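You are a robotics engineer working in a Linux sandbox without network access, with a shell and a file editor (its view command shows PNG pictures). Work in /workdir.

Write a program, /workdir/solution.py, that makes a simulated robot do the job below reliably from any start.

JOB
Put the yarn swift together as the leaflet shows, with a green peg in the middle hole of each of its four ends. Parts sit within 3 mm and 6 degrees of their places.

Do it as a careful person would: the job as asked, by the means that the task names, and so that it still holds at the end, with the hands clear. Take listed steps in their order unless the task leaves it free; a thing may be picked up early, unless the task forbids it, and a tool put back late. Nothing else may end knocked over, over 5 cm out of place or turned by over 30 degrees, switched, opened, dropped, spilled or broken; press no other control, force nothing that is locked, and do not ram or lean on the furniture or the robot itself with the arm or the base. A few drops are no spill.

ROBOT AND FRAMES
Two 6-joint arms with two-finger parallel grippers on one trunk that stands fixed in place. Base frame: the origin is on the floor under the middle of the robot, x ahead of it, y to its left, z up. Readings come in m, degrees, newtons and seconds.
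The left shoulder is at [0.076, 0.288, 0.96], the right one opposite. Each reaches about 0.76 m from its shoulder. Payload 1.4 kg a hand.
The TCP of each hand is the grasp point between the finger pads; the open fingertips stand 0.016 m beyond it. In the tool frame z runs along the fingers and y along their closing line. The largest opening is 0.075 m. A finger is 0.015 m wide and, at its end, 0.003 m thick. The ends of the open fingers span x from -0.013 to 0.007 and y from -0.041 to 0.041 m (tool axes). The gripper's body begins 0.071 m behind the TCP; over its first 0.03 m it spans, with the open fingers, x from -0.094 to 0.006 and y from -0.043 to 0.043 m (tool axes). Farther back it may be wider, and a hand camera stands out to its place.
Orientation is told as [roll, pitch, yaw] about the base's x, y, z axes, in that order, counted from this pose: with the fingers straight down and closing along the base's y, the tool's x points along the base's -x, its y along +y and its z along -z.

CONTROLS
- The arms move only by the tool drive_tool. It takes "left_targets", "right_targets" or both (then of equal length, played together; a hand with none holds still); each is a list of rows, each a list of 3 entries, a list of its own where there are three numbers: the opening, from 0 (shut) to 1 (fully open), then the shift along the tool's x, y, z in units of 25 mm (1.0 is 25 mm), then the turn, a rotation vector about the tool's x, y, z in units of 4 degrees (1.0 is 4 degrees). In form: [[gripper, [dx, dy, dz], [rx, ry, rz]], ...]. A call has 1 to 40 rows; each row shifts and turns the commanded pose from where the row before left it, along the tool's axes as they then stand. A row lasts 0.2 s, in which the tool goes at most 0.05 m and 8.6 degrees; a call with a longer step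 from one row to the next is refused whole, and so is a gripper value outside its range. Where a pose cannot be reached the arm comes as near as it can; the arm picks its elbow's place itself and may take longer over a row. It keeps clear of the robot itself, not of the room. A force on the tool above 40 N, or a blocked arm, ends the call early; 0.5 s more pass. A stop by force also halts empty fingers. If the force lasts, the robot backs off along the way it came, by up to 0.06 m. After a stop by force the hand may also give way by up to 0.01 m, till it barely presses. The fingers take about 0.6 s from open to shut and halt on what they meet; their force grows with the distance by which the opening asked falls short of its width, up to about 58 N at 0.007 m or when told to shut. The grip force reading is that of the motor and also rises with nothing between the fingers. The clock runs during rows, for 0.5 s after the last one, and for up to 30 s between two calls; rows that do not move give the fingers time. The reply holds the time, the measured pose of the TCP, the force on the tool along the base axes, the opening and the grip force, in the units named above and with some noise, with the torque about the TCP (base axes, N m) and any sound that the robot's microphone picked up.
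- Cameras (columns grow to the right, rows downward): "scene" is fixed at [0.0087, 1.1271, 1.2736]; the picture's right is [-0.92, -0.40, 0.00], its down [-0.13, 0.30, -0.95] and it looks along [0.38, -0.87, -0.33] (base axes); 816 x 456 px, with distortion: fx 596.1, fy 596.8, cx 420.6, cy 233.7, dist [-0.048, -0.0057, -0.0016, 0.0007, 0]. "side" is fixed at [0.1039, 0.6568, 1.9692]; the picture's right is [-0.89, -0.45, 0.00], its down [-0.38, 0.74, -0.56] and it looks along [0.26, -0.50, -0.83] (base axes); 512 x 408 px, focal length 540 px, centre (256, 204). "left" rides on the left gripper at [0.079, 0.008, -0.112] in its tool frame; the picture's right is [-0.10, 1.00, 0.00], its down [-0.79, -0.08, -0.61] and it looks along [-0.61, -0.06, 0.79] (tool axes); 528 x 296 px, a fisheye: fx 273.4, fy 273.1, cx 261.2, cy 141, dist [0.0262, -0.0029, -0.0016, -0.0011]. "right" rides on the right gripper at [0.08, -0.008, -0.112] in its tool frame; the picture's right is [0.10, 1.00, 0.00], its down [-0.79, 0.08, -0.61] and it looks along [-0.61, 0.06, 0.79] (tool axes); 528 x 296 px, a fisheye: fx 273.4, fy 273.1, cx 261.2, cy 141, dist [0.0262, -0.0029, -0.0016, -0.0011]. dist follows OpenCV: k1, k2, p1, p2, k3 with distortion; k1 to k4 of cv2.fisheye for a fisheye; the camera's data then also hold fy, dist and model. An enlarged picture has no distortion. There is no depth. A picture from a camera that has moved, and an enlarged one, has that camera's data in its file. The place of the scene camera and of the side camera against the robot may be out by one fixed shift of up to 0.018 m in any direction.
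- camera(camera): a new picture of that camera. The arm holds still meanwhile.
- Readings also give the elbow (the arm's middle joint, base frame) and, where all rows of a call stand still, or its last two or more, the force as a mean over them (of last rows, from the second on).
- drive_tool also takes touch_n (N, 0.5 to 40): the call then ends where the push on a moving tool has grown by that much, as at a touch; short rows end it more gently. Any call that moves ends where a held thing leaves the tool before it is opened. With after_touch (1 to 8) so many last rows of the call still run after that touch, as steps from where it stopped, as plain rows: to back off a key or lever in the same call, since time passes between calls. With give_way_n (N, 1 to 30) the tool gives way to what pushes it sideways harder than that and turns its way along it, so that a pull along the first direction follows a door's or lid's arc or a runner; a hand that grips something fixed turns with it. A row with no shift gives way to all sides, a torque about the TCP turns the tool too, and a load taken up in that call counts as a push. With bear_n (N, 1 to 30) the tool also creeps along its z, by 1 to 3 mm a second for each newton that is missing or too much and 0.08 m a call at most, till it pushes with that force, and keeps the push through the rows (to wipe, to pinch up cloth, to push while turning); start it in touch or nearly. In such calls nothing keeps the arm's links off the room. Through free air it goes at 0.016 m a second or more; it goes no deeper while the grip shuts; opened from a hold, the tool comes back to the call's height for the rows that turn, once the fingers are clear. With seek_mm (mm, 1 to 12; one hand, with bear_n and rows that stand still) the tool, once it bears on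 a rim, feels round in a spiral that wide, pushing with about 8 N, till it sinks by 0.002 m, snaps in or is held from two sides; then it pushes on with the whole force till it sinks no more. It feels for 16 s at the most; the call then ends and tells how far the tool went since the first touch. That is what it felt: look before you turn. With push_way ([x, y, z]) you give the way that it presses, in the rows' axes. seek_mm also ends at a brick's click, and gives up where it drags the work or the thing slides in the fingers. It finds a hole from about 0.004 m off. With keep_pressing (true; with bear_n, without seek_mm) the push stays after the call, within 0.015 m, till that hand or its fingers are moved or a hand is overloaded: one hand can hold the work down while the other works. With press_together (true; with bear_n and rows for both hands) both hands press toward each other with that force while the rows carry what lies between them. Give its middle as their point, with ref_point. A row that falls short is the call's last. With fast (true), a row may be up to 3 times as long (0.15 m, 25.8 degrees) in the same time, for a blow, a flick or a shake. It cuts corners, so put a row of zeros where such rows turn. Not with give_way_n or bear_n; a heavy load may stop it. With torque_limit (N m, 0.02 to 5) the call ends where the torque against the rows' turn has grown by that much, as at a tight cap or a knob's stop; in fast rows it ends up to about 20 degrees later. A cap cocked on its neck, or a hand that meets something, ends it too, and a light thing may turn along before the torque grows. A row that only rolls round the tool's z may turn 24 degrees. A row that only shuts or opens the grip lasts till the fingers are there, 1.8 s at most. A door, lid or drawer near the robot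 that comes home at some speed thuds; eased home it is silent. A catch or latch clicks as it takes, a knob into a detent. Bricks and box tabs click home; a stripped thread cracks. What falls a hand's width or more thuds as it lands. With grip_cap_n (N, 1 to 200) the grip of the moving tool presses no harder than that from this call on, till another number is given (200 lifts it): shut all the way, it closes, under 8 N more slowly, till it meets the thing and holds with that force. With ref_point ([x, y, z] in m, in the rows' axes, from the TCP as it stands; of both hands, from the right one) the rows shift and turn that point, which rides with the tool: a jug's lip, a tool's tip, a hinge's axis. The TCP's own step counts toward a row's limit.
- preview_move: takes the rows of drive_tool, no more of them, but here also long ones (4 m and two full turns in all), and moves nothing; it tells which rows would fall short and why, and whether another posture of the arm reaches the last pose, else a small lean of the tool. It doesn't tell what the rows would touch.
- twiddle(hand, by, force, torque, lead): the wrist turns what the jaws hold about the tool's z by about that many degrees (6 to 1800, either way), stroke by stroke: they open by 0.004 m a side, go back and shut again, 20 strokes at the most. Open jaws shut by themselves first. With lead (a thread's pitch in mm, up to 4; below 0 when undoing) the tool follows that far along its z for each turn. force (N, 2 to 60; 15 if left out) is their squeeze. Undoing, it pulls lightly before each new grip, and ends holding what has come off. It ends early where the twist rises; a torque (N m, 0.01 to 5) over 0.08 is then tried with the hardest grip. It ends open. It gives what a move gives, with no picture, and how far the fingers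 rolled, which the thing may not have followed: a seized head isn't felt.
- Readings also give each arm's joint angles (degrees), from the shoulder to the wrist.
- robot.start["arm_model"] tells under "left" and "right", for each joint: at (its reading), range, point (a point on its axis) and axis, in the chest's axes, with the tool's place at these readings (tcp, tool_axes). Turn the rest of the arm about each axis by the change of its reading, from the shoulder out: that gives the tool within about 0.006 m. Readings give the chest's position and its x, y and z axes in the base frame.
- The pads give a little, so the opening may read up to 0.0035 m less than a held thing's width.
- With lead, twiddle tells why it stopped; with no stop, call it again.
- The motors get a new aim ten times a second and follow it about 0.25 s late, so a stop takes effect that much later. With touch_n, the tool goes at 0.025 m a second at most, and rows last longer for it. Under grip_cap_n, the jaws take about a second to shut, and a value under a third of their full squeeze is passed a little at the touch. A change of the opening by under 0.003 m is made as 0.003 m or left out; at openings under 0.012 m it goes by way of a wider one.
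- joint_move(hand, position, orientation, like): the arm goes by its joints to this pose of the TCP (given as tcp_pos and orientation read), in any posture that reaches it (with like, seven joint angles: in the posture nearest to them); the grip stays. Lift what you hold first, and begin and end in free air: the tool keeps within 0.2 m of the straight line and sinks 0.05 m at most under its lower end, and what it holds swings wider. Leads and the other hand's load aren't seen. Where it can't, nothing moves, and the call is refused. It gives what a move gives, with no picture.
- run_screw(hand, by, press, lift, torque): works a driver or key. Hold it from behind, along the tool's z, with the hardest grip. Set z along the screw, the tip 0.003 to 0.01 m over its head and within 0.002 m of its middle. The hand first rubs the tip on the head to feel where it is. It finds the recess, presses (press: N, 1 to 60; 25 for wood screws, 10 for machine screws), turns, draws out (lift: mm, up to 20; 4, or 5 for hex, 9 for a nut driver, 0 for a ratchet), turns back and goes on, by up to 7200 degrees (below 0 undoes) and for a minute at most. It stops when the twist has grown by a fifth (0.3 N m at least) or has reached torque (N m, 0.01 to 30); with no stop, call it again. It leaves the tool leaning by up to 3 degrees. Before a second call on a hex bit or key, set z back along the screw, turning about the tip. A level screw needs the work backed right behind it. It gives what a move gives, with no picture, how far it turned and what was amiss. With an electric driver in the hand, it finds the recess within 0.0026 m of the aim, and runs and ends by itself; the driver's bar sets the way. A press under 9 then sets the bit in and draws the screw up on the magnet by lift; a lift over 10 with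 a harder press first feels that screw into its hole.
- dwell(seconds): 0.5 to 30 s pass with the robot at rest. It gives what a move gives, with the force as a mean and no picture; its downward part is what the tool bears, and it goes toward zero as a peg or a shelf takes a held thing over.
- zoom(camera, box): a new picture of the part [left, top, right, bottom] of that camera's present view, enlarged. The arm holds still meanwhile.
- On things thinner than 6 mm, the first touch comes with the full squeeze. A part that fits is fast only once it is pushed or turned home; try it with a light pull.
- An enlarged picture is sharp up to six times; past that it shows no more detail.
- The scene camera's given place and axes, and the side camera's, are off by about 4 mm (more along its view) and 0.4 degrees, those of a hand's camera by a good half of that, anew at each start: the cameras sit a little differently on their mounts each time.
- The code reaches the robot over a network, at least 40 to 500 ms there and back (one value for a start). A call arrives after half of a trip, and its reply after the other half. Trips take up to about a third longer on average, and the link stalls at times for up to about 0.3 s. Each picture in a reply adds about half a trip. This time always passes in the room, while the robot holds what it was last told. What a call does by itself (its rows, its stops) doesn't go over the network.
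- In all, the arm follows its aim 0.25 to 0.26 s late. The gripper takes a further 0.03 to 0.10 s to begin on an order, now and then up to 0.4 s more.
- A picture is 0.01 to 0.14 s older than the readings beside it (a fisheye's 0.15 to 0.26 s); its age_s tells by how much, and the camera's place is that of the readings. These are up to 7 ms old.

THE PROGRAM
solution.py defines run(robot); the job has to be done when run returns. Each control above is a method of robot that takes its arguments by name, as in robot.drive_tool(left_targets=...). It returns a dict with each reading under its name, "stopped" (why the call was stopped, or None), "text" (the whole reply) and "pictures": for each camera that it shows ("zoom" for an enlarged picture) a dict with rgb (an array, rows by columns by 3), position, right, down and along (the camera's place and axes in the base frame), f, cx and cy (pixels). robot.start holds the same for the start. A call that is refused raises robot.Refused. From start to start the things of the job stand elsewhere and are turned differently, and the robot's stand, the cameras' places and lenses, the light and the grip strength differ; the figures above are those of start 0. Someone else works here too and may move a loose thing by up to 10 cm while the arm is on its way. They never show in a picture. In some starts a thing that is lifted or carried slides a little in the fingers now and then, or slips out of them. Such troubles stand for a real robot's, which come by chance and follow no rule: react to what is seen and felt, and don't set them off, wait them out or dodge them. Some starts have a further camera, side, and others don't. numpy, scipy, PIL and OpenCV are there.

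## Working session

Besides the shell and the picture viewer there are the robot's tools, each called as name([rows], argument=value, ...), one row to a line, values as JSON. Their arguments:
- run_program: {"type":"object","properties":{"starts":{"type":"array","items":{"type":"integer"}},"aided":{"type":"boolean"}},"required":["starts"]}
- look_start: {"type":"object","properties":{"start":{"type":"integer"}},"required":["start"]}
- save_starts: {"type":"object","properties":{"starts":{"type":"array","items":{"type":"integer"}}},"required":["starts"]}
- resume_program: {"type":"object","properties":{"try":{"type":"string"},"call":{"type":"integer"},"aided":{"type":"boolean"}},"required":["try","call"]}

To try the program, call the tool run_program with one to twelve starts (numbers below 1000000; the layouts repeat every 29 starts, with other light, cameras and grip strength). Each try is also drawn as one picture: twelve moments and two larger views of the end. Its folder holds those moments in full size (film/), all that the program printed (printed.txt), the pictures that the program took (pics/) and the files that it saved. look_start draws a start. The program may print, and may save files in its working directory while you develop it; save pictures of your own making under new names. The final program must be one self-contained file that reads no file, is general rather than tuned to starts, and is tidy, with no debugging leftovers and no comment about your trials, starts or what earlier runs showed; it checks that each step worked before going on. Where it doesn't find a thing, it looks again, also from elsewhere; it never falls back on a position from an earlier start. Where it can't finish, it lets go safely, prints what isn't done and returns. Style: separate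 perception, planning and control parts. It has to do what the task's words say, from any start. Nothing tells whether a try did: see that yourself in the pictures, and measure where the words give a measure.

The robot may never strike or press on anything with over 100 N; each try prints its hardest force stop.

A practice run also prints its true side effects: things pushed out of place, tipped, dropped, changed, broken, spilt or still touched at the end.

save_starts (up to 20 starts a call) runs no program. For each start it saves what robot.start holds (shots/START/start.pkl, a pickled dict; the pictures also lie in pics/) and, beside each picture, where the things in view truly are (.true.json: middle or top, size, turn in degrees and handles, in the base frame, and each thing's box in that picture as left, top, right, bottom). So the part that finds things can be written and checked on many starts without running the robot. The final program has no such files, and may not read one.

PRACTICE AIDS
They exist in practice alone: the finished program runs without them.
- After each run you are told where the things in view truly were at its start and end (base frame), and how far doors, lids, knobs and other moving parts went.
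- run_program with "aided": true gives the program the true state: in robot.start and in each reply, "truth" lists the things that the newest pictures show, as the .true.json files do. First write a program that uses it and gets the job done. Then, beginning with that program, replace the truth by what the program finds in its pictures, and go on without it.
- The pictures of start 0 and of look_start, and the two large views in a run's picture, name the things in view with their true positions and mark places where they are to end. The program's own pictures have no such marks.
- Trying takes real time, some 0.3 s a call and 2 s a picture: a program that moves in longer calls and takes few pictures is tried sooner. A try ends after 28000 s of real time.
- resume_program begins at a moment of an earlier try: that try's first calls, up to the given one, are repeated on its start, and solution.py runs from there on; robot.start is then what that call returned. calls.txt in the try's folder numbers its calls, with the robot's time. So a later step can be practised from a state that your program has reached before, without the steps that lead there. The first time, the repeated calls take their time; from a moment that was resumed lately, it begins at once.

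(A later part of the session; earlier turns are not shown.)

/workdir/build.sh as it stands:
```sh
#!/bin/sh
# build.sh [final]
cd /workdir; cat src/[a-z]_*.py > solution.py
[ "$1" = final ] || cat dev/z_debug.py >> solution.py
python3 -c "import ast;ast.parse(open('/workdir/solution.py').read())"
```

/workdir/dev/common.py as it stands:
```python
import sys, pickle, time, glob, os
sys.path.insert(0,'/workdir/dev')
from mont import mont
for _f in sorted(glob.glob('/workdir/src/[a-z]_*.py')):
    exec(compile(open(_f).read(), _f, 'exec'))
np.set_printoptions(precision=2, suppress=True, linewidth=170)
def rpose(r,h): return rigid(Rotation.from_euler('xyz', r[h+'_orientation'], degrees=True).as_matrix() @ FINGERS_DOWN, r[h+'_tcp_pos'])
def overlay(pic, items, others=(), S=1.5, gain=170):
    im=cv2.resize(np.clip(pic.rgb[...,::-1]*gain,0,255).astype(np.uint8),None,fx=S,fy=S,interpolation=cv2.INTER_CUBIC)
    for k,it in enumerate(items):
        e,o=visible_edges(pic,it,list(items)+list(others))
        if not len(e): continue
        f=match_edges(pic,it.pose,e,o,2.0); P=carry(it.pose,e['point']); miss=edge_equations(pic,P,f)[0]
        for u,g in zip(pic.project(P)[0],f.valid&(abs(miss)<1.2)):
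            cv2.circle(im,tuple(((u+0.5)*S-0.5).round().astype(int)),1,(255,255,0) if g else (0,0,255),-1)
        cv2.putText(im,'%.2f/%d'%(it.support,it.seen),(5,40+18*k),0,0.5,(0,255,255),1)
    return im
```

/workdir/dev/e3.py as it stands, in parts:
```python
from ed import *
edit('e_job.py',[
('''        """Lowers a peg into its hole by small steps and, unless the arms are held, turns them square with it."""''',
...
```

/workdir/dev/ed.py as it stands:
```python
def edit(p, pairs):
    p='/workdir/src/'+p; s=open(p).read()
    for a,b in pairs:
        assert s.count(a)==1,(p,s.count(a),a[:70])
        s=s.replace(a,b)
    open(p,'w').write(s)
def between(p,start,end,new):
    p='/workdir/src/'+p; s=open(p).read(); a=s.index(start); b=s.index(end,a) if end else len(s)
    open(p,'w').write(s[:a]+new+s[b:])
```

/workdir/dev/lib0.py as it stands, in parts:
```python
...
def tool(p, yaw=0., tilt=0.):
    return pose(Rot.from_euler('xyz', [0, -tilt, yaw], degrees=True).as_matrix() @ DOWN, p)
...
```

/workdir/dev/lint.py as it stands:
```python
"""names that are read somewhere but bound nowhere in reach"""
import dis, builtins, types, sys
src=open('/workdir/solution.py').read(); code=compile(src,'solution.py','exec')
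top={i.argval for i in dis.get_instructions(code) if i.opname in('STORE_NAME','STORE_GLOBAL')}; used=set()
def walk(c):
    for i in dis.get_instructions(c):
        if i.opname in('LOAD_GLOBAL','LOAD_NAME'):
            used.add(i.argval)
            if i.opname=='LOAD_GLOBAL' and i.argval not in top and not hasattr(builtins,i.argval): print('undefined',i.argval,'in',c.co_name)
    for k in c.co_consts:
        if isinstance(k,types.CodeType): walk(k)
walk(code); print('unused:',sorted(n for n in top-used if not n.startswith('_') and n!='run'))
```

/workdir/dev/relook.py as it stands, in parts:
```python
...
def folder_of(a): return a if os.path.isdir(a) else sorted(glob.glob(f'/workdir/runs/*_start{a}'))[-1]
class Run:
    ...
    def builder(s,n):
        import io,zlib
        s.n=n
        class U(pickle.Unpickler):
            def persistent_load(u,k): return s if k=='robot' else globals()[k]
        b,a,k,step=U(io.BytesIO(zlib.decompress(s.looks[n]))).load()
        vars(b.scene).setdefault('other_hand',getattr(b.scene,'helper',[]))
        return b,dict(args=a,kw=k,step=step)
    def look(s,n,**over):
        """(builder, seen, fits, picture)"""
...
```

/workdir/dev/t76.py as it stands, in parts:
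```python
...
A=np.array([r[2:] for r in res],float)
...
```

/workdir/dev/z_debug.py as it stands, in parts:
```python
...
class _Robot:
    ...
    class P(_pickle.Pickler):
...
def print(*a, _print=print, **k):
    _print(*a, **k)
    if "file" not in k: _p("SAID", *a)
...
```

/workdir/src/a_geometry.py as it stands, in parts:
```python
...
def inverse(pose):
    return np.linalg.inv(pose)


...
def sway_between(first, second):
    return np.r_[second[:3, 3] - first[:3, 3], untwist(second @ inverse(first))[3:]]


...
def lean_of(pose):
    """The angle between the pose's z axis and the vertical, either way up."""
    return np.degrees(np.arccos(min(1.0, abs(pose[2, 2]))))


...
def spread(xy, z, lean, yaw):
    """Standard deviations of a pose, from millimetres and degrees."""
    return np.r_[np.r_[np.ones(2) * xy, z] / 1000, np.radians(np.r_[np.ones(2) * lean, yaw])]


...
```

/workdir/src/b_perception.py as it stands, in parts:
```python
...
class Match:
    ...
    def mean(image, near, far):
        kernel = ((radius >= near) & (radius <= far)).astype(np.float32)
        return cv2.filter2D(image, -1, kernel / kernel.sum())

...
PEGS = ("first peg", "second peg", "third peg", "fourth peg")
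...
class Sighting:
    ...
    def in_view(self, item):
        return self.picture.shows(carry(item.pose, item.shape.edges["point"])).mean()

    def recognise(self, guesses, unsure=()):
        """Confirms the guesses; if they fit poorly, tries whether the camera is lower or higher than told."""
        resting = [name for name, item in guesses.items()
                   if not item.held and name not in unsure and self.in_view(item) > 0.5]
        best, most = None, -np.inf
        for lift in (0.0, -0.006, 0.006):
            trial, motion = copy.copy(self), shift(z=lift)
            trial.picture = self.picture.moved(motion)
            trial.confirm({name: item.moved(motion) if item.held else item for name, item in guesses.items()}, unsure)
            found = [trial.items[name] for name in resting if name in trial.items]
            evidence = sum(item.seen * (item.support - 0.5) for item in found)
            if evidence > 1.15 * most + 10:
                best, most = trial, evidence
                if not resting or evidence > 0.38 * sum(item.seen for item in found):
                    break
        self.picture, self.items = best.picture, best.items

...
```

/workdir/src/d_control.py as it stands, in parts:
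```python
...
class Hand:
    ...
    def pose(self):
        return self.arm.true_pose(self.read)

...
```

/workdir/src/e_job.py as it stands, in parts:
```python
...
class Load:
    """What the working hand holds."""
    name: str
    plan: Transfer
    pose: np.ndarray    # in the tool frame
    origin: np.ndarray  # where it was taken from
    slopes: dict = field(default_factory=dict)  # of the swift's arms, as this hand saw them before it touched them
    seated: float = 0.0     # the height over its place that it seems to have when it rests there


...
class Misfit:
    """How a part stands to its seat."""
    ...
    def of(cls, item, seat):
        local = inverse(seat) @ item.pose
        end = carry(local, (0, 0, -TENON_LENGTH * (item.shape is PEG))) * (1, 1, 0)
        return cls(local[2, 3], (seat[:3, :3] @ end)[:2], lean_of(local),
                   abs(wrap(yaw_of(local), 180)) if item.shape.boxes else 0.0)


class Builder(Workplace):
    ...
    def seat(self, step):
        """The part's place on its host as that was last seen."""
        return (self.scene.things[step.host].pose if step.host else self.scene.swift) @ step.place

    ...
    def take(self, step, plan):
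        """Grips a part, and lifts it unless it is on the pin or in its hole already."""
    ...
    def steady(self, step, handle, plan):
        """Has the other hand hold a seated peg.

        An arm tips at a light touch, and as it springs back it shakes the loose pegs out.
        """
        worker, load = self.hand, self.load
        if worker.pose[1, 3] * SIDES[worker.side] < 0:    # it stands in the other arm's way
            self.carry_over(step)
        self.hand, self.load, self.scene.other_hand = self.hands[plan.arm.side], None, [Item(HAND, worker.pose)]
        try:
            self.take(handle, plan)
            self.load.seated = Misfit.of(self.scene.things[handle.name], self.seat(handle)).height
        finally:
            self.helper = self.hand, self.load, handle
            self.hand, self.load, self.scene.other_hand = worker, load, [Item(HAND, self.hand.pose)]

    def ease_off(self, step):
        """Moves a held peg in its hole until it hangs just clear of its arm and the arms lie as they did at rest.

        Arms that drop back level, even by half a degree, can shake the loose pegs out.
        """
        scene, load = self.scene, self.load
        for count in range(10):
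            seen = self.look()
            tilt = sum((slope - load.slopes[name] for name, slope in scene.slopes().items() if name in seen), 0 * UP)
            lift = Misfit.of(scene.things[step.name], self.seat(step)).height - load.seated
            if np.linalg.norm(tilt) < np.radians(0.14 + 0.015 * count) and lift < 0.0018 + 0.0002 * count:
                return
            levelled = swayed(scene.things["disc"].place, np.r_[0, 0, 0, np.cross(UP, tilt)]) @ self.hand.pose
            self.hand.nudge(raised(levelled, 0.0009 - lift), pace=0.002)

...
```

View /workdir/dev/m1.png

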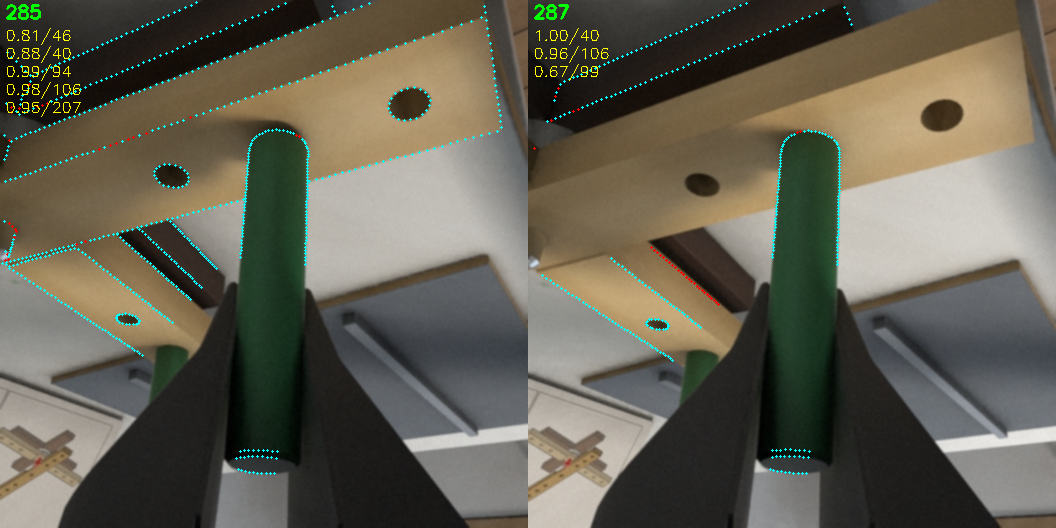

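```bash
cd /workdir/dev; cat > t77.py <<'E'
from relook import *
R=Run(folder_of(sys.argv[1]))
for n in map(int,sys.argv[2:]):
    b,seen,fits,q=R.look(n); print(n,sorted(seen))
    nm={id(v):k for k,v in globals().items() if isinstance(v,Shape)}
    for p,items,others,(v,res) in fits:
        print('  cam z%.1f %s -> %s'%(1000*p.tool[2,3],np.sqrt(np.diag(p.doubt))/spread(1,1,1,1),sway_between(p.tool,v.tool)/spread(1,1,1,1)),' | '.join('%s %.2f/%d %s'%(nm[id(i.shape)][:5],i.support,i.seen,np.round(sway_between(a.pose,i.pose)/spread(1,1,1,1),1)) for a,i in zip(items,res)))
E
python3 t77.py 97 287 | cut -c1-420; python3 relook.py s97 287:1 287:2 287:3
```

```text
287 ['cross foot', 'lower arm', 'second peg']
  cam z840.0 [3.22 3.31 0.71 0.17 0.14 0.39] -> [ 0.  0.  0.  0.  0. -0.] PEG 0.98/106 [ 0.   0.1  0.   0.  -0.  -0. ]
  cam z840.0 [3.22 3.31 0.71 0.17 0.14 0.39] -> [ 0.31 -0.38  0.02 -0.01 -0.    0.  ] BASE 0.75/44 [ 0.4  0.3  0.  -0.  -0.   0.2] | PEG 0.96/106 [ 0.3 -0.4  0.  -0.   0.   0. ] | DISC 0.00/1 [-0.1 -0.1 -0.  -0.   0.   0. ] | FOOT 0.53/45 [-0.4  0.5  0.   0.  -0.  -0. ] | LOWER 1.00/93 [-0.1 -0.2  0.  -0.1  0.3  0.4] | UPPER 0.94/211 [-0.  -0.2 -0.  -0.2  0.4 -0.3]
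  cam z840.0 [3.22 3.31 0.71 0.17 0.14 0.39] -> [ 0.16 -0.28  0.02  0.   -0.01 -0.  ] BASE 0.77/45 [ 0.3  0.5  0.  -0.  -0.   0.2] | PEG 0.96/106 [ 0.2 -0.3  0.  -0.  -0.  -0. ] | LOWER 1.00/93 [-0.3 -0.1  0.  -0.   0.3  0.4] | UPPER 0.94/211 [-0.2 -0.1 -0.  -0.2  0.4 -0.3]
  cam z834.0 [3.22 3.31 0.71 0.17 0.14 0.39] -> [ 0.  0.  0.  0.  0. -0.] PEG 1.00/69 [-0.  0.  0.  0.  0.  0.]
  cam z834.0 [3.22 3.31 0.71 0.17 0.14 0.39] -> [1.91 2.11 1.26 0.   0.01 0.05] BASE 0.12/33 [ 2.1  0.5  0.   0.   0.  -0.3] | FOOT 0.18/45 [-0.4  0.5 -0.1  0.  -0.   0.1] | DISC 0.00/1 [0. 0. 0. 0. 0. 0.] | LOWER 0.83/92 [-4.3 -1.4 -0.4 -1.3  0.5 -1. ] | UPPER 0.63/199 [ 1.2 -1.1 -0.  -0.3 -1.5 -1.6]
  cam z834.0 [3.22 3.31 0.71 0.17 0.14 0.39] -> [ 1.34  2.03  1.38 -0.   -0.    0.13] BASE 0.81/44 [-1.1  0.6 -0.   0.   0.  -1.1] | FOOT 0.09/39 [ 1.1  0.6 -0.   0.  -0.  -1.3] | DISC 0.00/2 [-0.9 -0.5 -0.   0.  -0.   0. ] | LOWER 0.88/93 [-2.8 -1.3 -0.4 -1.2  0.5 -2.4] | UPPER 0.66/197 [ 2.7 -1.  -0.  -0.3 -1.4 -3. ]
  cam z834.0 [3.22 3.31 0.71 0.17 0.14 0.39] -> [ 1.33  2.03  1.39 -0.01 -0.01  0.13] BASE 0.73/44 [-1.1  0.6 -0.   0.   0.  -1.1] | PEG 0.98/106 [ 1.4  2.1  1.4  0.  -0.   0.1] | DISC 0.00/2 [-0.8 -0.5 -0.   0.  -0.   0. ] | FOOT 0.09/39 [ 1.1  0.6 -0.   0.  -0.  -1.3] | LOWER 0.87/92 [-2.8 -1.3 -0.4 -1.2  0.5 -2.4] | UPPER 0.65/198 [ 2.7 -1.  -0.  -0.3 -1.4 -3. ]
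  cam z834.0 [3.22 3.31 0.71 0.17 0.14 0.39] -> [ 1.48  2.14  1.25  0.03 -0.    0.11] BASE 0.78/45 [-1.1  0.6 -0.   0.   0.  -1.2] | PEG 0.98/106 [ 1.5  2.2  1.3  0.1 -0.   0.1] | LOWER 0.83/92 [-2.8 -1.3 -0.4 -1.3  0.5 -2.4] | UPPER 0.61/198 [ 2.8 -0.9 -0.  -0.2 -1.4 -3. ]
  cam z846.0 [3.22 3.31 0.71 0.17 0.14 0.39] -> [ 0.  0.  0.  0.  0. -0.] PEG 0.98/106 [ 0.   0.1  0.   0.  -0.  -0. ]
  cam z846.0 [3.22 3.31 0.71 0.17 0.14 0.39] -> [-2.08 -1.59 -0.74 -0.05  0.03 -0.02] BASE 0.31/45 [ 1.2  0.8  0.   0.   0.  -1.2] | FOOT 0.00/37 [-1.6 -1.3 -0.   0.  -0.   0.4] | DISC 0.00/0 [ 0.5  0.5  0.  -0.   0.  -0. ] | LOWER 0.67/98 [ 4.7  3.2  0.3  0.7 -0.9  1.6] | UPPER 0.10/216 [-2.6 -1.7 -0.1  0.4  0.1 -0.1]
  cam z846.0 [3.22 3.31 0.71 0.17 0.14 0.39] -> [ 1.2   0.71 -1.5  -0.01 -0.01 -0.03] BASE 0.45/40 [-0.1 -0.1  0.   0.   0.  -0. ] | FOOT 0.95/43 [ 1.1 -0.5  0.  -0.   0.  -0. ] | DISC 0.00/1 [-0.6 -0.7 -0.   0.   0.  -0. ] | LOWER 0.70/95 [ 1.4  1.1  0.2  0.6 -0.9  1.5] | UPPER 0.34/224 [-3.1 -0.1  0.3  0.2  1.7  0.8]
  cam z846.0 [3.22 3.31 0.71 0.17 0.14 0.39] -> [ 1.24  0.73 -1.54 -0.01 -0.01 -0.03] BASE 0.45/40 [-0.1 -0.1  0.   0.   0.  -0. ] | PEG 0.96/106 [ 1.3  0.7 -1.5 -0.   0.  -0. ] | DISC 0.00/1 [-0.5 -0.7 -0.  -0.   0.  -0. ] | FOOT 0.95/43 [ 1.1 -0.5  0.  -0.   0.  -0. ] | LOWER 0.70/95 [ 1.2  1.   0.2  0.6 -0.9  1.4] | UPPER 0.33/223 [-3.1 -0.1  0.3  0.2  1.7  0.8]
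  cam z846.0 [3.22 3.31 0.71 0.17 0.14 0.39] -> [-0.45 -0.05 -0.59 -0.    0.03 -0.03] PEG 0.96/106 [-0.5 -0.  -0.6 -0.   0.  -0. ] | FOOT 1.00/40 [-0.2 -0.8  0.  -0.   0.  -0.1] | LOWER 0.67/99 [ 0.9  1.1  0.2  0.8 -1.1  1.7]
287 ['cross foot', 'lower arm', 'second peg'] 13 0.78/45 0.98/106 0.83/92 0.61/198 | 0.98/106 | 0.31/45 0.00/37 0.00/0 0.67/98 0.10/216 | 0.45/40 0.95/43 0.00/1 0.70/95 0.34/224 | 0.45/40 0.96/106 0.00/1 0.95/43 0.70/95 0.33/223 | 0.96/106 1.00/40 0.67/99
287 ['cross foot', 'lower arm', 'second peg'] 13 0.78/45 0.98/106 0.83/92 0.61/198 | 0.98/106 | 0.31/45 0.00/37 0.00/0 0.67/98 0.10/216 | 0.45/40 0.95/43 0.00/1 0.70/95 0.34/224 | 0.45/40 0.96/106 0.00/1 0.95/43 0.70/95 0.33/223 | 0.96/106 1.00/40 0.67/99
287 ['cross foot', 'lower arm', 'second peg'] 13 0.78/45 0.98/106 0.83/92 0.61/198 | 0.98/106 | 0.31/45 0.00/37 0.00/0 0.67/98 0.10/216 | 0.45/40 0.95/43 0.00/1 0.70/95 0.34/224 | 0.45/40 0.96/106 0.00/1 0.95/43 0.70/95 0.33/223 | 0.96/106 1.00/40 0.67/99
```

```bash
cd /workdir; python3 - <<'E'
import sys; sys.path.insert(0,'dev')
from ed import *
edit('b_perception.py',[
('''        resting = [name for name, item in guesses.items()
                   if not item.held and name not in unsure and self.in_view(item) > 0.5]
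''','''        resting = [name for name, item in guesses.items() if not item.held and name not in unsure
                   and self.in_view(item) > (0.1 if name in self.scene.built else 0.5)]
'''),
])
edit('e_job.py',[
('''    seated: float = 0.0     # the height over its place that it seems to have when it rests there
''',''),
('''            self.take(handle, plan)
            self.load.seated = Misfit.of(self.scene.things[handle.name], self.seat(handle)).height
''','''            self.take(handle, plan)
'''),
('''            lift = Misfit.of(scene.things[step.name], self.seat(step)).height - load.seated
''','''            lift = Misfit.of(scene.things[step.name], self.seat(step)).height
'''),
])
E
cd dev; python3 t76.py 053 050 | head; cat > t78.py <<'E'
"""t78.py RUN... : the held handle peg's apparent height right after the grip (truly 0), by its own fit and by the hand's place"""
from relook import *
from multiprocessing import Pool
import re
def one(f):
    try: R=Run(f)
    except Exception: return []
    out=[]
    for n in sorted(k for k in R.looks if k>0 and k in R.files):
        b,L=R.builder(n)
        if not b.load or b.load.name not in PEGS or b.scene.swift is None or not b.scene.other_hand or b.helper: continue
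        if not(R.calls[n-2][0]=='drive_tool' and b.load.name not in b.scene.built): continue
        prev=max(k for k in R.looks if 0<k<n); pb,_=R.builder(prev)
        if pb.load or pb.hand.side!=b.hand.side: continue
        step=next(s for s in b.steps if s.name==b.load.name)
        anchor=inverse(b.hand.pose)@b.seat(step)
        b,seen,fits,q=R.look(n)
        out.append((1000*Misfit.of(b.scene.things[step.name],b.seat(step)).height,1000*(inverse(b.seat(step))@b.hand.pose@anchor)[2,3],lean_of(b.load.plan.grip.tool)))
    return out
fs=sorted(sum([glob.glob(f'/workdir/runs/{a}_start*') for a in sys.argv[1:]],[]))
with Pool(2) as P: A=np.array(sum(P.map(one,fs),[]))
print(len(A),A.mean(0),A.std(0)); print(np.sort(A[:,0])); print(np.sort(A[:,1]))
E
python3 t78.py 049 050 053
```

```text
177 unseen 0 sup<.8 11 jump>1.5 8 off>1.5 5 off>2.5 3 h<-1 2 fits 6.598870056497175
050_start92 455 seen1 sup0.81 jump0.1 off3.9 h1.5 tilt20
050_start92 458 seen1 sup0.86 jump0.2 off10.6 h0.2 tilt20
53_start103 155 seen1 sup0.92 jump0.5 off3.3 h3.2 tilt35
69 [ 0.06 -0.21 26.68] [ 0.61  0.5  10.27]
[-2.03 -1.5  -1.04 -0.82 -0.38 -0.38 -0.27 -0.18 -0.17 -0.16 -0.15 -0.15 -0.13 -0.13 -0.12 -0.1  -0.09 -0.09 -0.07 -0.06 -0.06 -0.05 -0.05 -0.05 -0.04 -0.01 -0.01 -0.
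  0.    0.02  0.04  0.05  0.05  0.06  0.06  0.07  0.08  0.09  0.09  0.1   0.11  0.13  0.13  0.15  0.15  0.16  0.17  0.24  0.25  0.25  0.26  0.27  0.27  0.29  0.29  0.31
  0.31  0.35  0.36  0.36  0.39  0.4   0.4   0.4   0.4   0.42  0.43  0.5   3.76]
[-1.43 -1.24 -1.2  -1.12 -1.04 -1.01 -0.94 -0.82 -0.82 -0.78 -0.73 -0.68 -0.66 -0.57 -0.55 -0.51 -0.51 -0.48 -0.44 -0.44 -0.42 -0.38 -0.38 -0.31 -0.3  -0.29 -0.29 -0.28
 -0.27 -0.26 -0.25 -0.24 -0.22 -0.22 -0.21 -0.21 -0.2  -0.2  -0.19 -0.18 -0.18 -0.18 -0.12 -0.09 -0.08 -0.05 -0.05 -0.04 -0.04 -0.02  0.08  0.12  0.13  0.16  0.17  0.2
  0.21  0.23  0.3   0.31  0.42  0.43  0.48  0.51  0.57  0.73  0.74  0.84  1.09]
```

```bash
cd /workdir/dev; sed -i 's/lean_of(b.load.plan.grip.tool)))$/lean_of(b.load.plan.grip.tool)))\n        if abs(out[-1][0])>0.8: print(f[-11:],n,np.round(out[-1],1),step.name in seen,b.scene.things[step.name].support)/' t78.py; python3 t78.py 049 050 053 | head -6
```

```text
049_start76 219 [-0.8 -1.4 42. ] True 0.9416666666666667
050_start98 347 [ 3.8 -1.  42. ] True 0.9794117647058822
049_start90 382 [-2.  -0.1 28. ] True 0.786111111111111
50_start104 351 [-1.   0.2 20. ] True 0.8
050_start65 303 [-1.5 -0.7 20. ] True 0.7813492063492062
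69 [ 0.06 -0.21 26.68] [ 0.61  0.5  10.27]
```

```bash
cd /workdir; python3 - <<'E'
import sys; sys.path.insert(0,'dev')
from ed import *
edit('e_job.py',[
('''            lift = Misfit.of(scene.things[step.name], self.seat(step)).height
            if np.linalg.norm(tilt) < np.radians(0.14 + 0.015 * count) and lift < 0.0018 + 0.0002 * count:
                return
''','''            lift = Misfit.of(scene.things[step.name], self.seat(step)).height
            lift = np.clip(lift, 0.0, 0.01 if count < 6 else 0.0009)    # in the end, a peg that binds may stay high
            if np.linalg.norm(tilt) < np.radians(0.14 + 0.015 * count) and lift < 0.0018 + 0.0001 * count:
                return
'''),
])
E
for s in 101 103; do echo "== $s"; awk '/#34[0-9] |#42[0-9] /{f=1} f' runs/050_start$s/trace.txt | grep -v "nudge err\|jaw" | cut -c1-150 | awk -v s=$s '{ if (s==103 && NR<38) next; print }' | head -75; done
```

```text
== 101
  #340 r p476 lo99 W[7 0] h1.3 m[-0.1 0.1] l0.2 t0.0 above1.6 spin1.1
   > let_go
  #343 l p199 p398 ft99 lo99 up99 W[5 -0] h0.1 m[-0.1 -0.2] l0.7 t0.0 above-0.4 spin1.5
   > let_go
  #347 r p494 lo98 up90 ba92 W[5 -2] h1.4 m[-0.2 0.2] l2.1 t0.0 spin-1.0
STEP second peg #347 seat [0.357 -0.025 0.788] yaw 43 errors [0.1 0.1 -0.3 2.2 0.9 0.7][11 -1 -3] [0.0 0.5 0.0 -2.3 0.1 -3.4][-3 -5 4]
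TAKE second peg #347 t=491.5 right tilt 20 x0 spins 0 0 cost 1 at [0.511 -0.241 0.764]
   !! 349 heard: thud
  #350 r p297 W[5 -2] grasp[-1.7 3.3 102.4][1.0 0.1 0.3] spin-1.0
  #352 r p296 W[5 -1] grasp[-0.7 -0.9 62.7][-0.2 -0.0 -0.1] spin-1.0
  #354 r p298 W[5 -1] grasp[0.5 -0.6 -0.1][-0.3 0.2 -0.1] spin-1.0
  #357 r p296 W[6 0] h13.7 m[160.4 -212.5] l0.2 t0.0 above11.7 spin-1.0
   > steady left tilt 20 spin 300
TAKE first peg #357 t=506.0 left tilt 20 x0 spins 300 300 cost 0 at [0.510 0.120 0.788]
  #360 l ft58 lo99 up92 ba58 W[6 1] spin-1.3
SAID Trying again: the swift is not where it was.
   > recover
   > search_swift
  #367 r p294 ft96 lo99 up72 ba99 W[6 -0] h204.1 m[-72.5 -5.9] l4.6 t0.0 above204.4 spin-3.5
   > steady left tilt 20 spin 0
TAKE first peg #367 t=537.4 left tilt 20 x0 spins 0 0 cost 0 at [0.500 0.107 0.788]
  #370 l ft99 lo99 up93 ba57 W[6 0] spin-2.8
SAID Trying again: the swift is not where it was.
   > recover
   > search_swift
  #377 r p297 ft96 lo99 up77 ba99 W[8 -1] h205.2 m[-74.1 -3.8] l4.4 t0.0 above205.3 spin-3.4
   > steady left tilt 20 spin 0
TAKE first peg #377 t=566.2 left tilt 20 x0 spins 0 0 cost 0 at [0.502 0.106 0.788]
  #380 l ft99 lo99 up92 W[6 -0] spin-3.5
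SAID Trying again: the swift is not where it was.
   > recover
   > search_swift
  #387 r p293 ft90 lo93 up76 ba99 W[9 1] h207.7 m[-75.4 -6.1] l4.2 t0.0 above206.8 spin-3.3
   > steady left tilt 20 spin 0
TAKE first peg #387 t=595.4 left tilt 20 x0 spins 0 0 cost 0 at [0.503 0.108 0.788]
  #390 l ft99 lo99 up92 ba58 W[7 0] spin-2.2
SAID Trying again: the swift is not where it was.
   > recover
   > search_swift
  #397 r p170 p296 ft86 lo99 up76 ba84 W[8 1] h207.2 m[-72.8 -6.7] l4.6 t0.0 above208.0 spin-2.3
   > search_swift
  #399 r p185 p298 ft92 lo98 up76 ba96 W[7 -1] h208.0 m[-72.8 -7.0] l4.5 t0.0 above208.2 spin-3.4
  #402 r ft86 lo98 ba67 W[5 -1] spin-3.7
  #403 r ft90 lo98 ba74 W[5 -2] spin-3.8
SAID Trying again: the second peg cannot be made out between the fingers.
   > recover
   > search_swift
  #407 r p194 ft97 lo94 up71 ba77 W[5 -1] spin-3.8
  #410 r ft97 lo99 up77 ba99 W[4 0] spin-3.7
  #411 r ft95 lo99 up76 ba99 W[4 0] spin-3.6
SAID Trying again: the second peg cannot be made out between the fingers.
   > recover
   > search_swift
  #414 r ft87 lo93 up71 ba99 W[5 -0] spin-3.5
  #417 r ft99 lo99 up72 ba99 W[5 0] spin-3.3
  #418 r ft99 lo98 up70 ba98 W[5 -0] spin-3.4
SAID Trying again: the second peg cannot be made out between the fingers.
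   > recover
   > search_swift
  #421 r p197 ft85 lo94 up64 ba75 W[5 -1] spin-3.0
  #424 r ft98 lo99 up72 ba99 W[5 -0] spin-3.2
  #425 r ft99 lo99 up71 ba99 W[5 -0] spin-3.2
SAID Trying again: the second peg cannot be made out between the fingers.
   > recover
   > search_swift
  #428 r ft96 lo94 up65 ba97 W[6 -1] spin-3.4
  #431 r ft98 lo99 up73 ba99 W[5 -0] spin-3.0
  #432 r ft93 lo99 up71 ba99 W[5 -0] spin-3.2
SAID Trying again: the second peg cannot be made out between the fingers.
   > recover
   > search_swift
  #435 r ft89 lo93 up70 ba95 W[5 -2] spin-3.4
  #438 r ft98 lo99 up75 ba99 W[6 -0] spin-3.1
  #439 r ft98 lo99 up72 ba99 W[5 -0] spin-3.0
SAID Trying again: the second peg cannot be made out between the fingers.
== 103
  #404 r ba75 p494 ft99 lo99 up94 W[-1 1] h16.3 m[-0.3 0.6] l0.3 t0.0 above16.4
  #406 r ba79 p493 ft99 lo98 up94 W[-0 1] h16.2 m[-0.3 0.5] l0.1 t0.0 above16.4
  #408 r ba83 p497 ft99 lo97 up91 W[-0 1] h14.4 m[-0.2 0.1] l0.2 t0.0 above14.5
  #410 r ba76 p495 lo97 up94 W[-1 1] h11.7 m[0.2 0.1] l0.3 t0.0 above11.9
  #412 r ba80 p499 lo99 up99 W[-1 2] h6.6 m[0.1 0.1] l0.4 t0.0 above6.9 spin-1.0
  #414 r ba79 p497 lo98 up98 W[-0 1] h4.9 m[-0.0 0.1] l0.4 t0.0 above5.3
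  #416 r ba76 p475 lo98 up99 W[-1 1] h1.9 m[-0.5 0.2] l0.3 t0.0 above2.3
   > let_go
  #419 l ba90 p199 p299 ft99 lo99 up98 W[-1 1] h0.1 m[-1.0 0.0] l0.7 t0.0 above-0.7
   > let_go
  #423 r 
   !! 425 heard: thud, thud, thud, thud
  #426 r p199 lo93 up94 W[5 -4] spin1.1
  #428 r p193 lo93 up95 W[4 -3] spin1.1
  #430 r lo95 up76 W[2 -1] spin1.2
   > lose fourth peg [359.4 -81.9 788.0]
   > search fourth peg
  #432 r lo95 up95 p481 W[2 -2] grasp[-246.7 19.6 146.5][-88.8 -43.5 119.9] spin1.2
      p4[0.237 -0.039 0.751]y-103l89.0
TAKE fourth peg #432 t=646.3 left tilt 80 x-13 spins 10 10 cost 11 at [0.237 -0.039 0.751]
   !! 435 left hand out of reach, approached as far as the arm can: row 34 (row 34: the arm would meet the robot's body; short by 0.01 m and 0.0 degre
   !! 436 left hand out of reach, approached as far as the arm can: row 1 (row 1: the arm would meet the robot's body; short by 0.012 m and 0.0 degree
  #437 l lo99 p495 W[4 16] grasp[-70.0 18.7 4.5][-0.5 -1.6 -0.1]
   !! 438 left hand out of reach, approached as far as the arm can: row 3 (row 3: the arm would meet the robot's body; short by 0.007 m and 0.0 degree
  #439 l lo99 p489 W[4 16] grasp[-67.2 17.6 2.2][-0.5 -2.2 -0.2]
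   !! 440 left hand out of reach, approached as far as the arm can: row 1 (row 1: the arm would meet the robot's body; short by 0.003 m and 0.0 degree
  #441 l lo99 p492 W[4 16] grasp[-66.7 17.6 1.9][-0.6 -2.5 -0.2]
   !! 442 left hand out of reach, approached as far as the arm can: row 1 (row 1: the arm would meet the robot's body; short by 0.003 m and 0.0 degree
  #443 l lo99 p494 W[4 16] grasp[-66.4 17.5 1.6][-0.6 -2.7 -0.2]
   !! 444 left hand out of reach, approached as far as the arm can: row 1 (row 1: the arm would meet the robot's body; short by 0.003 m and 0.0 degree
  #445 l lo99 p495 W[4 16] grasp[-66.3 17.5 1.4][-0.6 -2.8 -0.2]
   !! 446 left hand out of reach, approached as far as the arm can: row 2 (row 2: the arm would meet the robot's body; short by 0.008 m and 1.0 degree
  #447 l lo99 p494 W[4 16] grasp[-66.2 17.4 1.5][-0.6 -2.8 -0.2]
   !! 448 left hand out of reach, approached as far as the arm can: row 2 (row 2: the arm would meet the robot's body; short by 0.009 m and 1.0 degree
  #449 l lo99 p495 W[4 16] grasp[-66.2 17.4 1.4][-0.7 -2.8 -0.2]
   !! 450 left hand out of reach, approached as far as the arm can: row 2 (row 2: the arm would meet the robot's body; short by 0.008 m and 1.0 degree
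  #451 l lo99 p496 W[4 16] grasp[-66.1 17.3 1.3][-0.7 -2.9 -0.2]
   !! 452 left hand out of reach, approached as far as the arm can: row 2 (row 2: the arm would meet the robot's body; short by 0.009 m and 1.0 degree
  #453 l lo99 p494 W[4 16] grasp[-66.3 17.3 1.4][-0.6 -2.8 -0.2]
   !! 454 left hand out of reach, approached as far as the arm can: row 1 (row 1: the arm would meet the robot's body; short by 0.003 m and 0.0 degree
  #455 l lo99 p496 W[4 16] grasp[-66.3 17.3 1.5][-0.5 -2.7 -0.2]
   !! 456 left hand out of reach, approached as far as the arm can: row 2 (row 2: the arm would meet the robot's body; short by 0.008 m and 1.0 degree
  #457 l lo99 p497 W[4 16] grasp[-66.5 17.3 1.7][-0.6 -2.6 -0.2]
   !! 458 left hand out of reach, approached as far as the arm can: row 1 (row 1: the arm would meet the robot's body; short by 0.004 m and 0.0 degree
  #459 l lo99 p497 W[4 17] grasp[-66.5 17.3 1.7][-0.6 -2.5 -0.2]
   !! 460 left hand out of reach, approached as far as the arm can: row 2 (row 2: the arm would meet the robot's body; short by 0.008 m and 0.0 degree
  #461 l lo99 p497 W[4 17] grasp[-66.3 17.2 1.5][-0.6 -2.8 -0.2]
   !! 462 left hand out of reach, approached as far as the arm can: row 1 (row 1: the arm would meet the robot's body; short by 0.003 m and 0.0 degree
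  #463 l lo99 p498 W[4 16] grasp[-66.3 17.3 1.4][-0.6 -2.7 -0.2]
   !! 464 left hand out of reach, approached as far as the arm can: row 1 (row 1: the arm would meet the robot's body; short by 0.003 m and 0.0 degree
  #465 l lo99 p499 W[4 17] grasp[-66.3 17.3 1.3][-0.6 -2.9 -0.1]
   !! 466 left hand out of reach, approached as far as the arm can: row 1 (row 1: the arm would meet the robot's body; short by 0.003 m and 0.0 degree
  #467 l lo99 p497 W[4 17] grasp[-66.3 17.2 1.6][-0.5 -2.7 -0.1]
   !! 468 left hand out of reach, approached as far as the arm can: row 1 (row 1: the arm would meet the robot's body; short by 0.003 m and 0.0 degree
SAID Trying again: the hand did not get to the fourth peg.
   > recover
TAKE fourth peg #469 t=688.8 left tilt 85 x-11 spins 0 350 cost 8 at [0.236 -0.036 0.752]
  #472 l lo99 p492 W[5 17] grasp[-63.9 9.7 -2.9][0.2 -0.4 0.0] spin1.1
   !! 473 left hand out of reach, approached as far as the arm can: row 2 (row 2: the arm would meet the robot's body; short by 0.004 m and 0.0 degree
  #474 l lo99 p490 W[5 17] grasp[-62.2 9.4 -3.8][0.1 -1.0 0.1] spin1.1
   !! 475 left hand out of reach, approached as far as the arm can: row 1 (row 1: the arm would meet the robot's body; short by 0.004 m and 0.0 degree
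  #476 l lo99 p491 W[5 17] grasp[-61.6 9.3 -4.3][0.1 -1.4 0.1] spin1.1
   !! 477 left hand out of reach, approached as far as the arm can: row 2 (row 2: the arm would meet the robot's body; short by 0.004 m and 0.0 degree
  #478 l lo99 p491 W[5 17] grasp[-61.1 9.3 -4.6][0.0 -1.7 0.1] spin1.1
   !! 479 left hand out of reach, approached as far as the arm can: row 1 (row 1: the arm would meet the robot's body; short by 0.004 m and 0.0 degree
  #480 l lo99 p489 W[5 17] grasp[-60.5 9.2 -5.0][-0.0 -2.2 0.1] spin1.1
   !! 481 left hand out of reach, approached as far as the arm can: row 3 (row 3: the arm would meet the robot's body; short by 0.009 m and 1.0 degree
  #482 l lo99 p492 W[5 17] grasp[-60.8 9.4 -5.4][-0.0 -2.4 0.1] spin1.1
   !! 483 left hand out of reach, approached as far as the arm can: row 1 (row 1: the arm would meet the robot's body; short by 0.004 m and 0.0 degree
  #484 l lo99 p491 W[5 17] grasp[-60.3 9.4 -5.5][-0.1 -2.6 0.1] spin1.1
   !! 485 left hand out of reach, approached as far as the arm can: row 1 (row 1: the arm would meet the robot's body; short by 0.004 m and 0.0 degree
  #486 l lo99 p492 W[5 17] grasp[-59.8 9.4 -6.1][-0.1 -3.1 0.1] spin1.1
   !! 487 left hand out of reach, approached as far as the arm can: row 1 (row 1: the arm would meet the robot's body; short by 0.003 m and 0.0 degree
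  #488 l lo99 p489 W[5 17] grasp[-59.7 9.3 -6.0][-0.1 -3.1 0.1] spin1.1
   !! 489 left hand out of reach, approached as far as the arm can: row 1 (row 1: the arm would meet the robot's body; short by 0.004 m and 0.0 degree
```

```bash
cd /workdir; ./build.sh; python3 dev/lint.py
```

```text
unused: []
```

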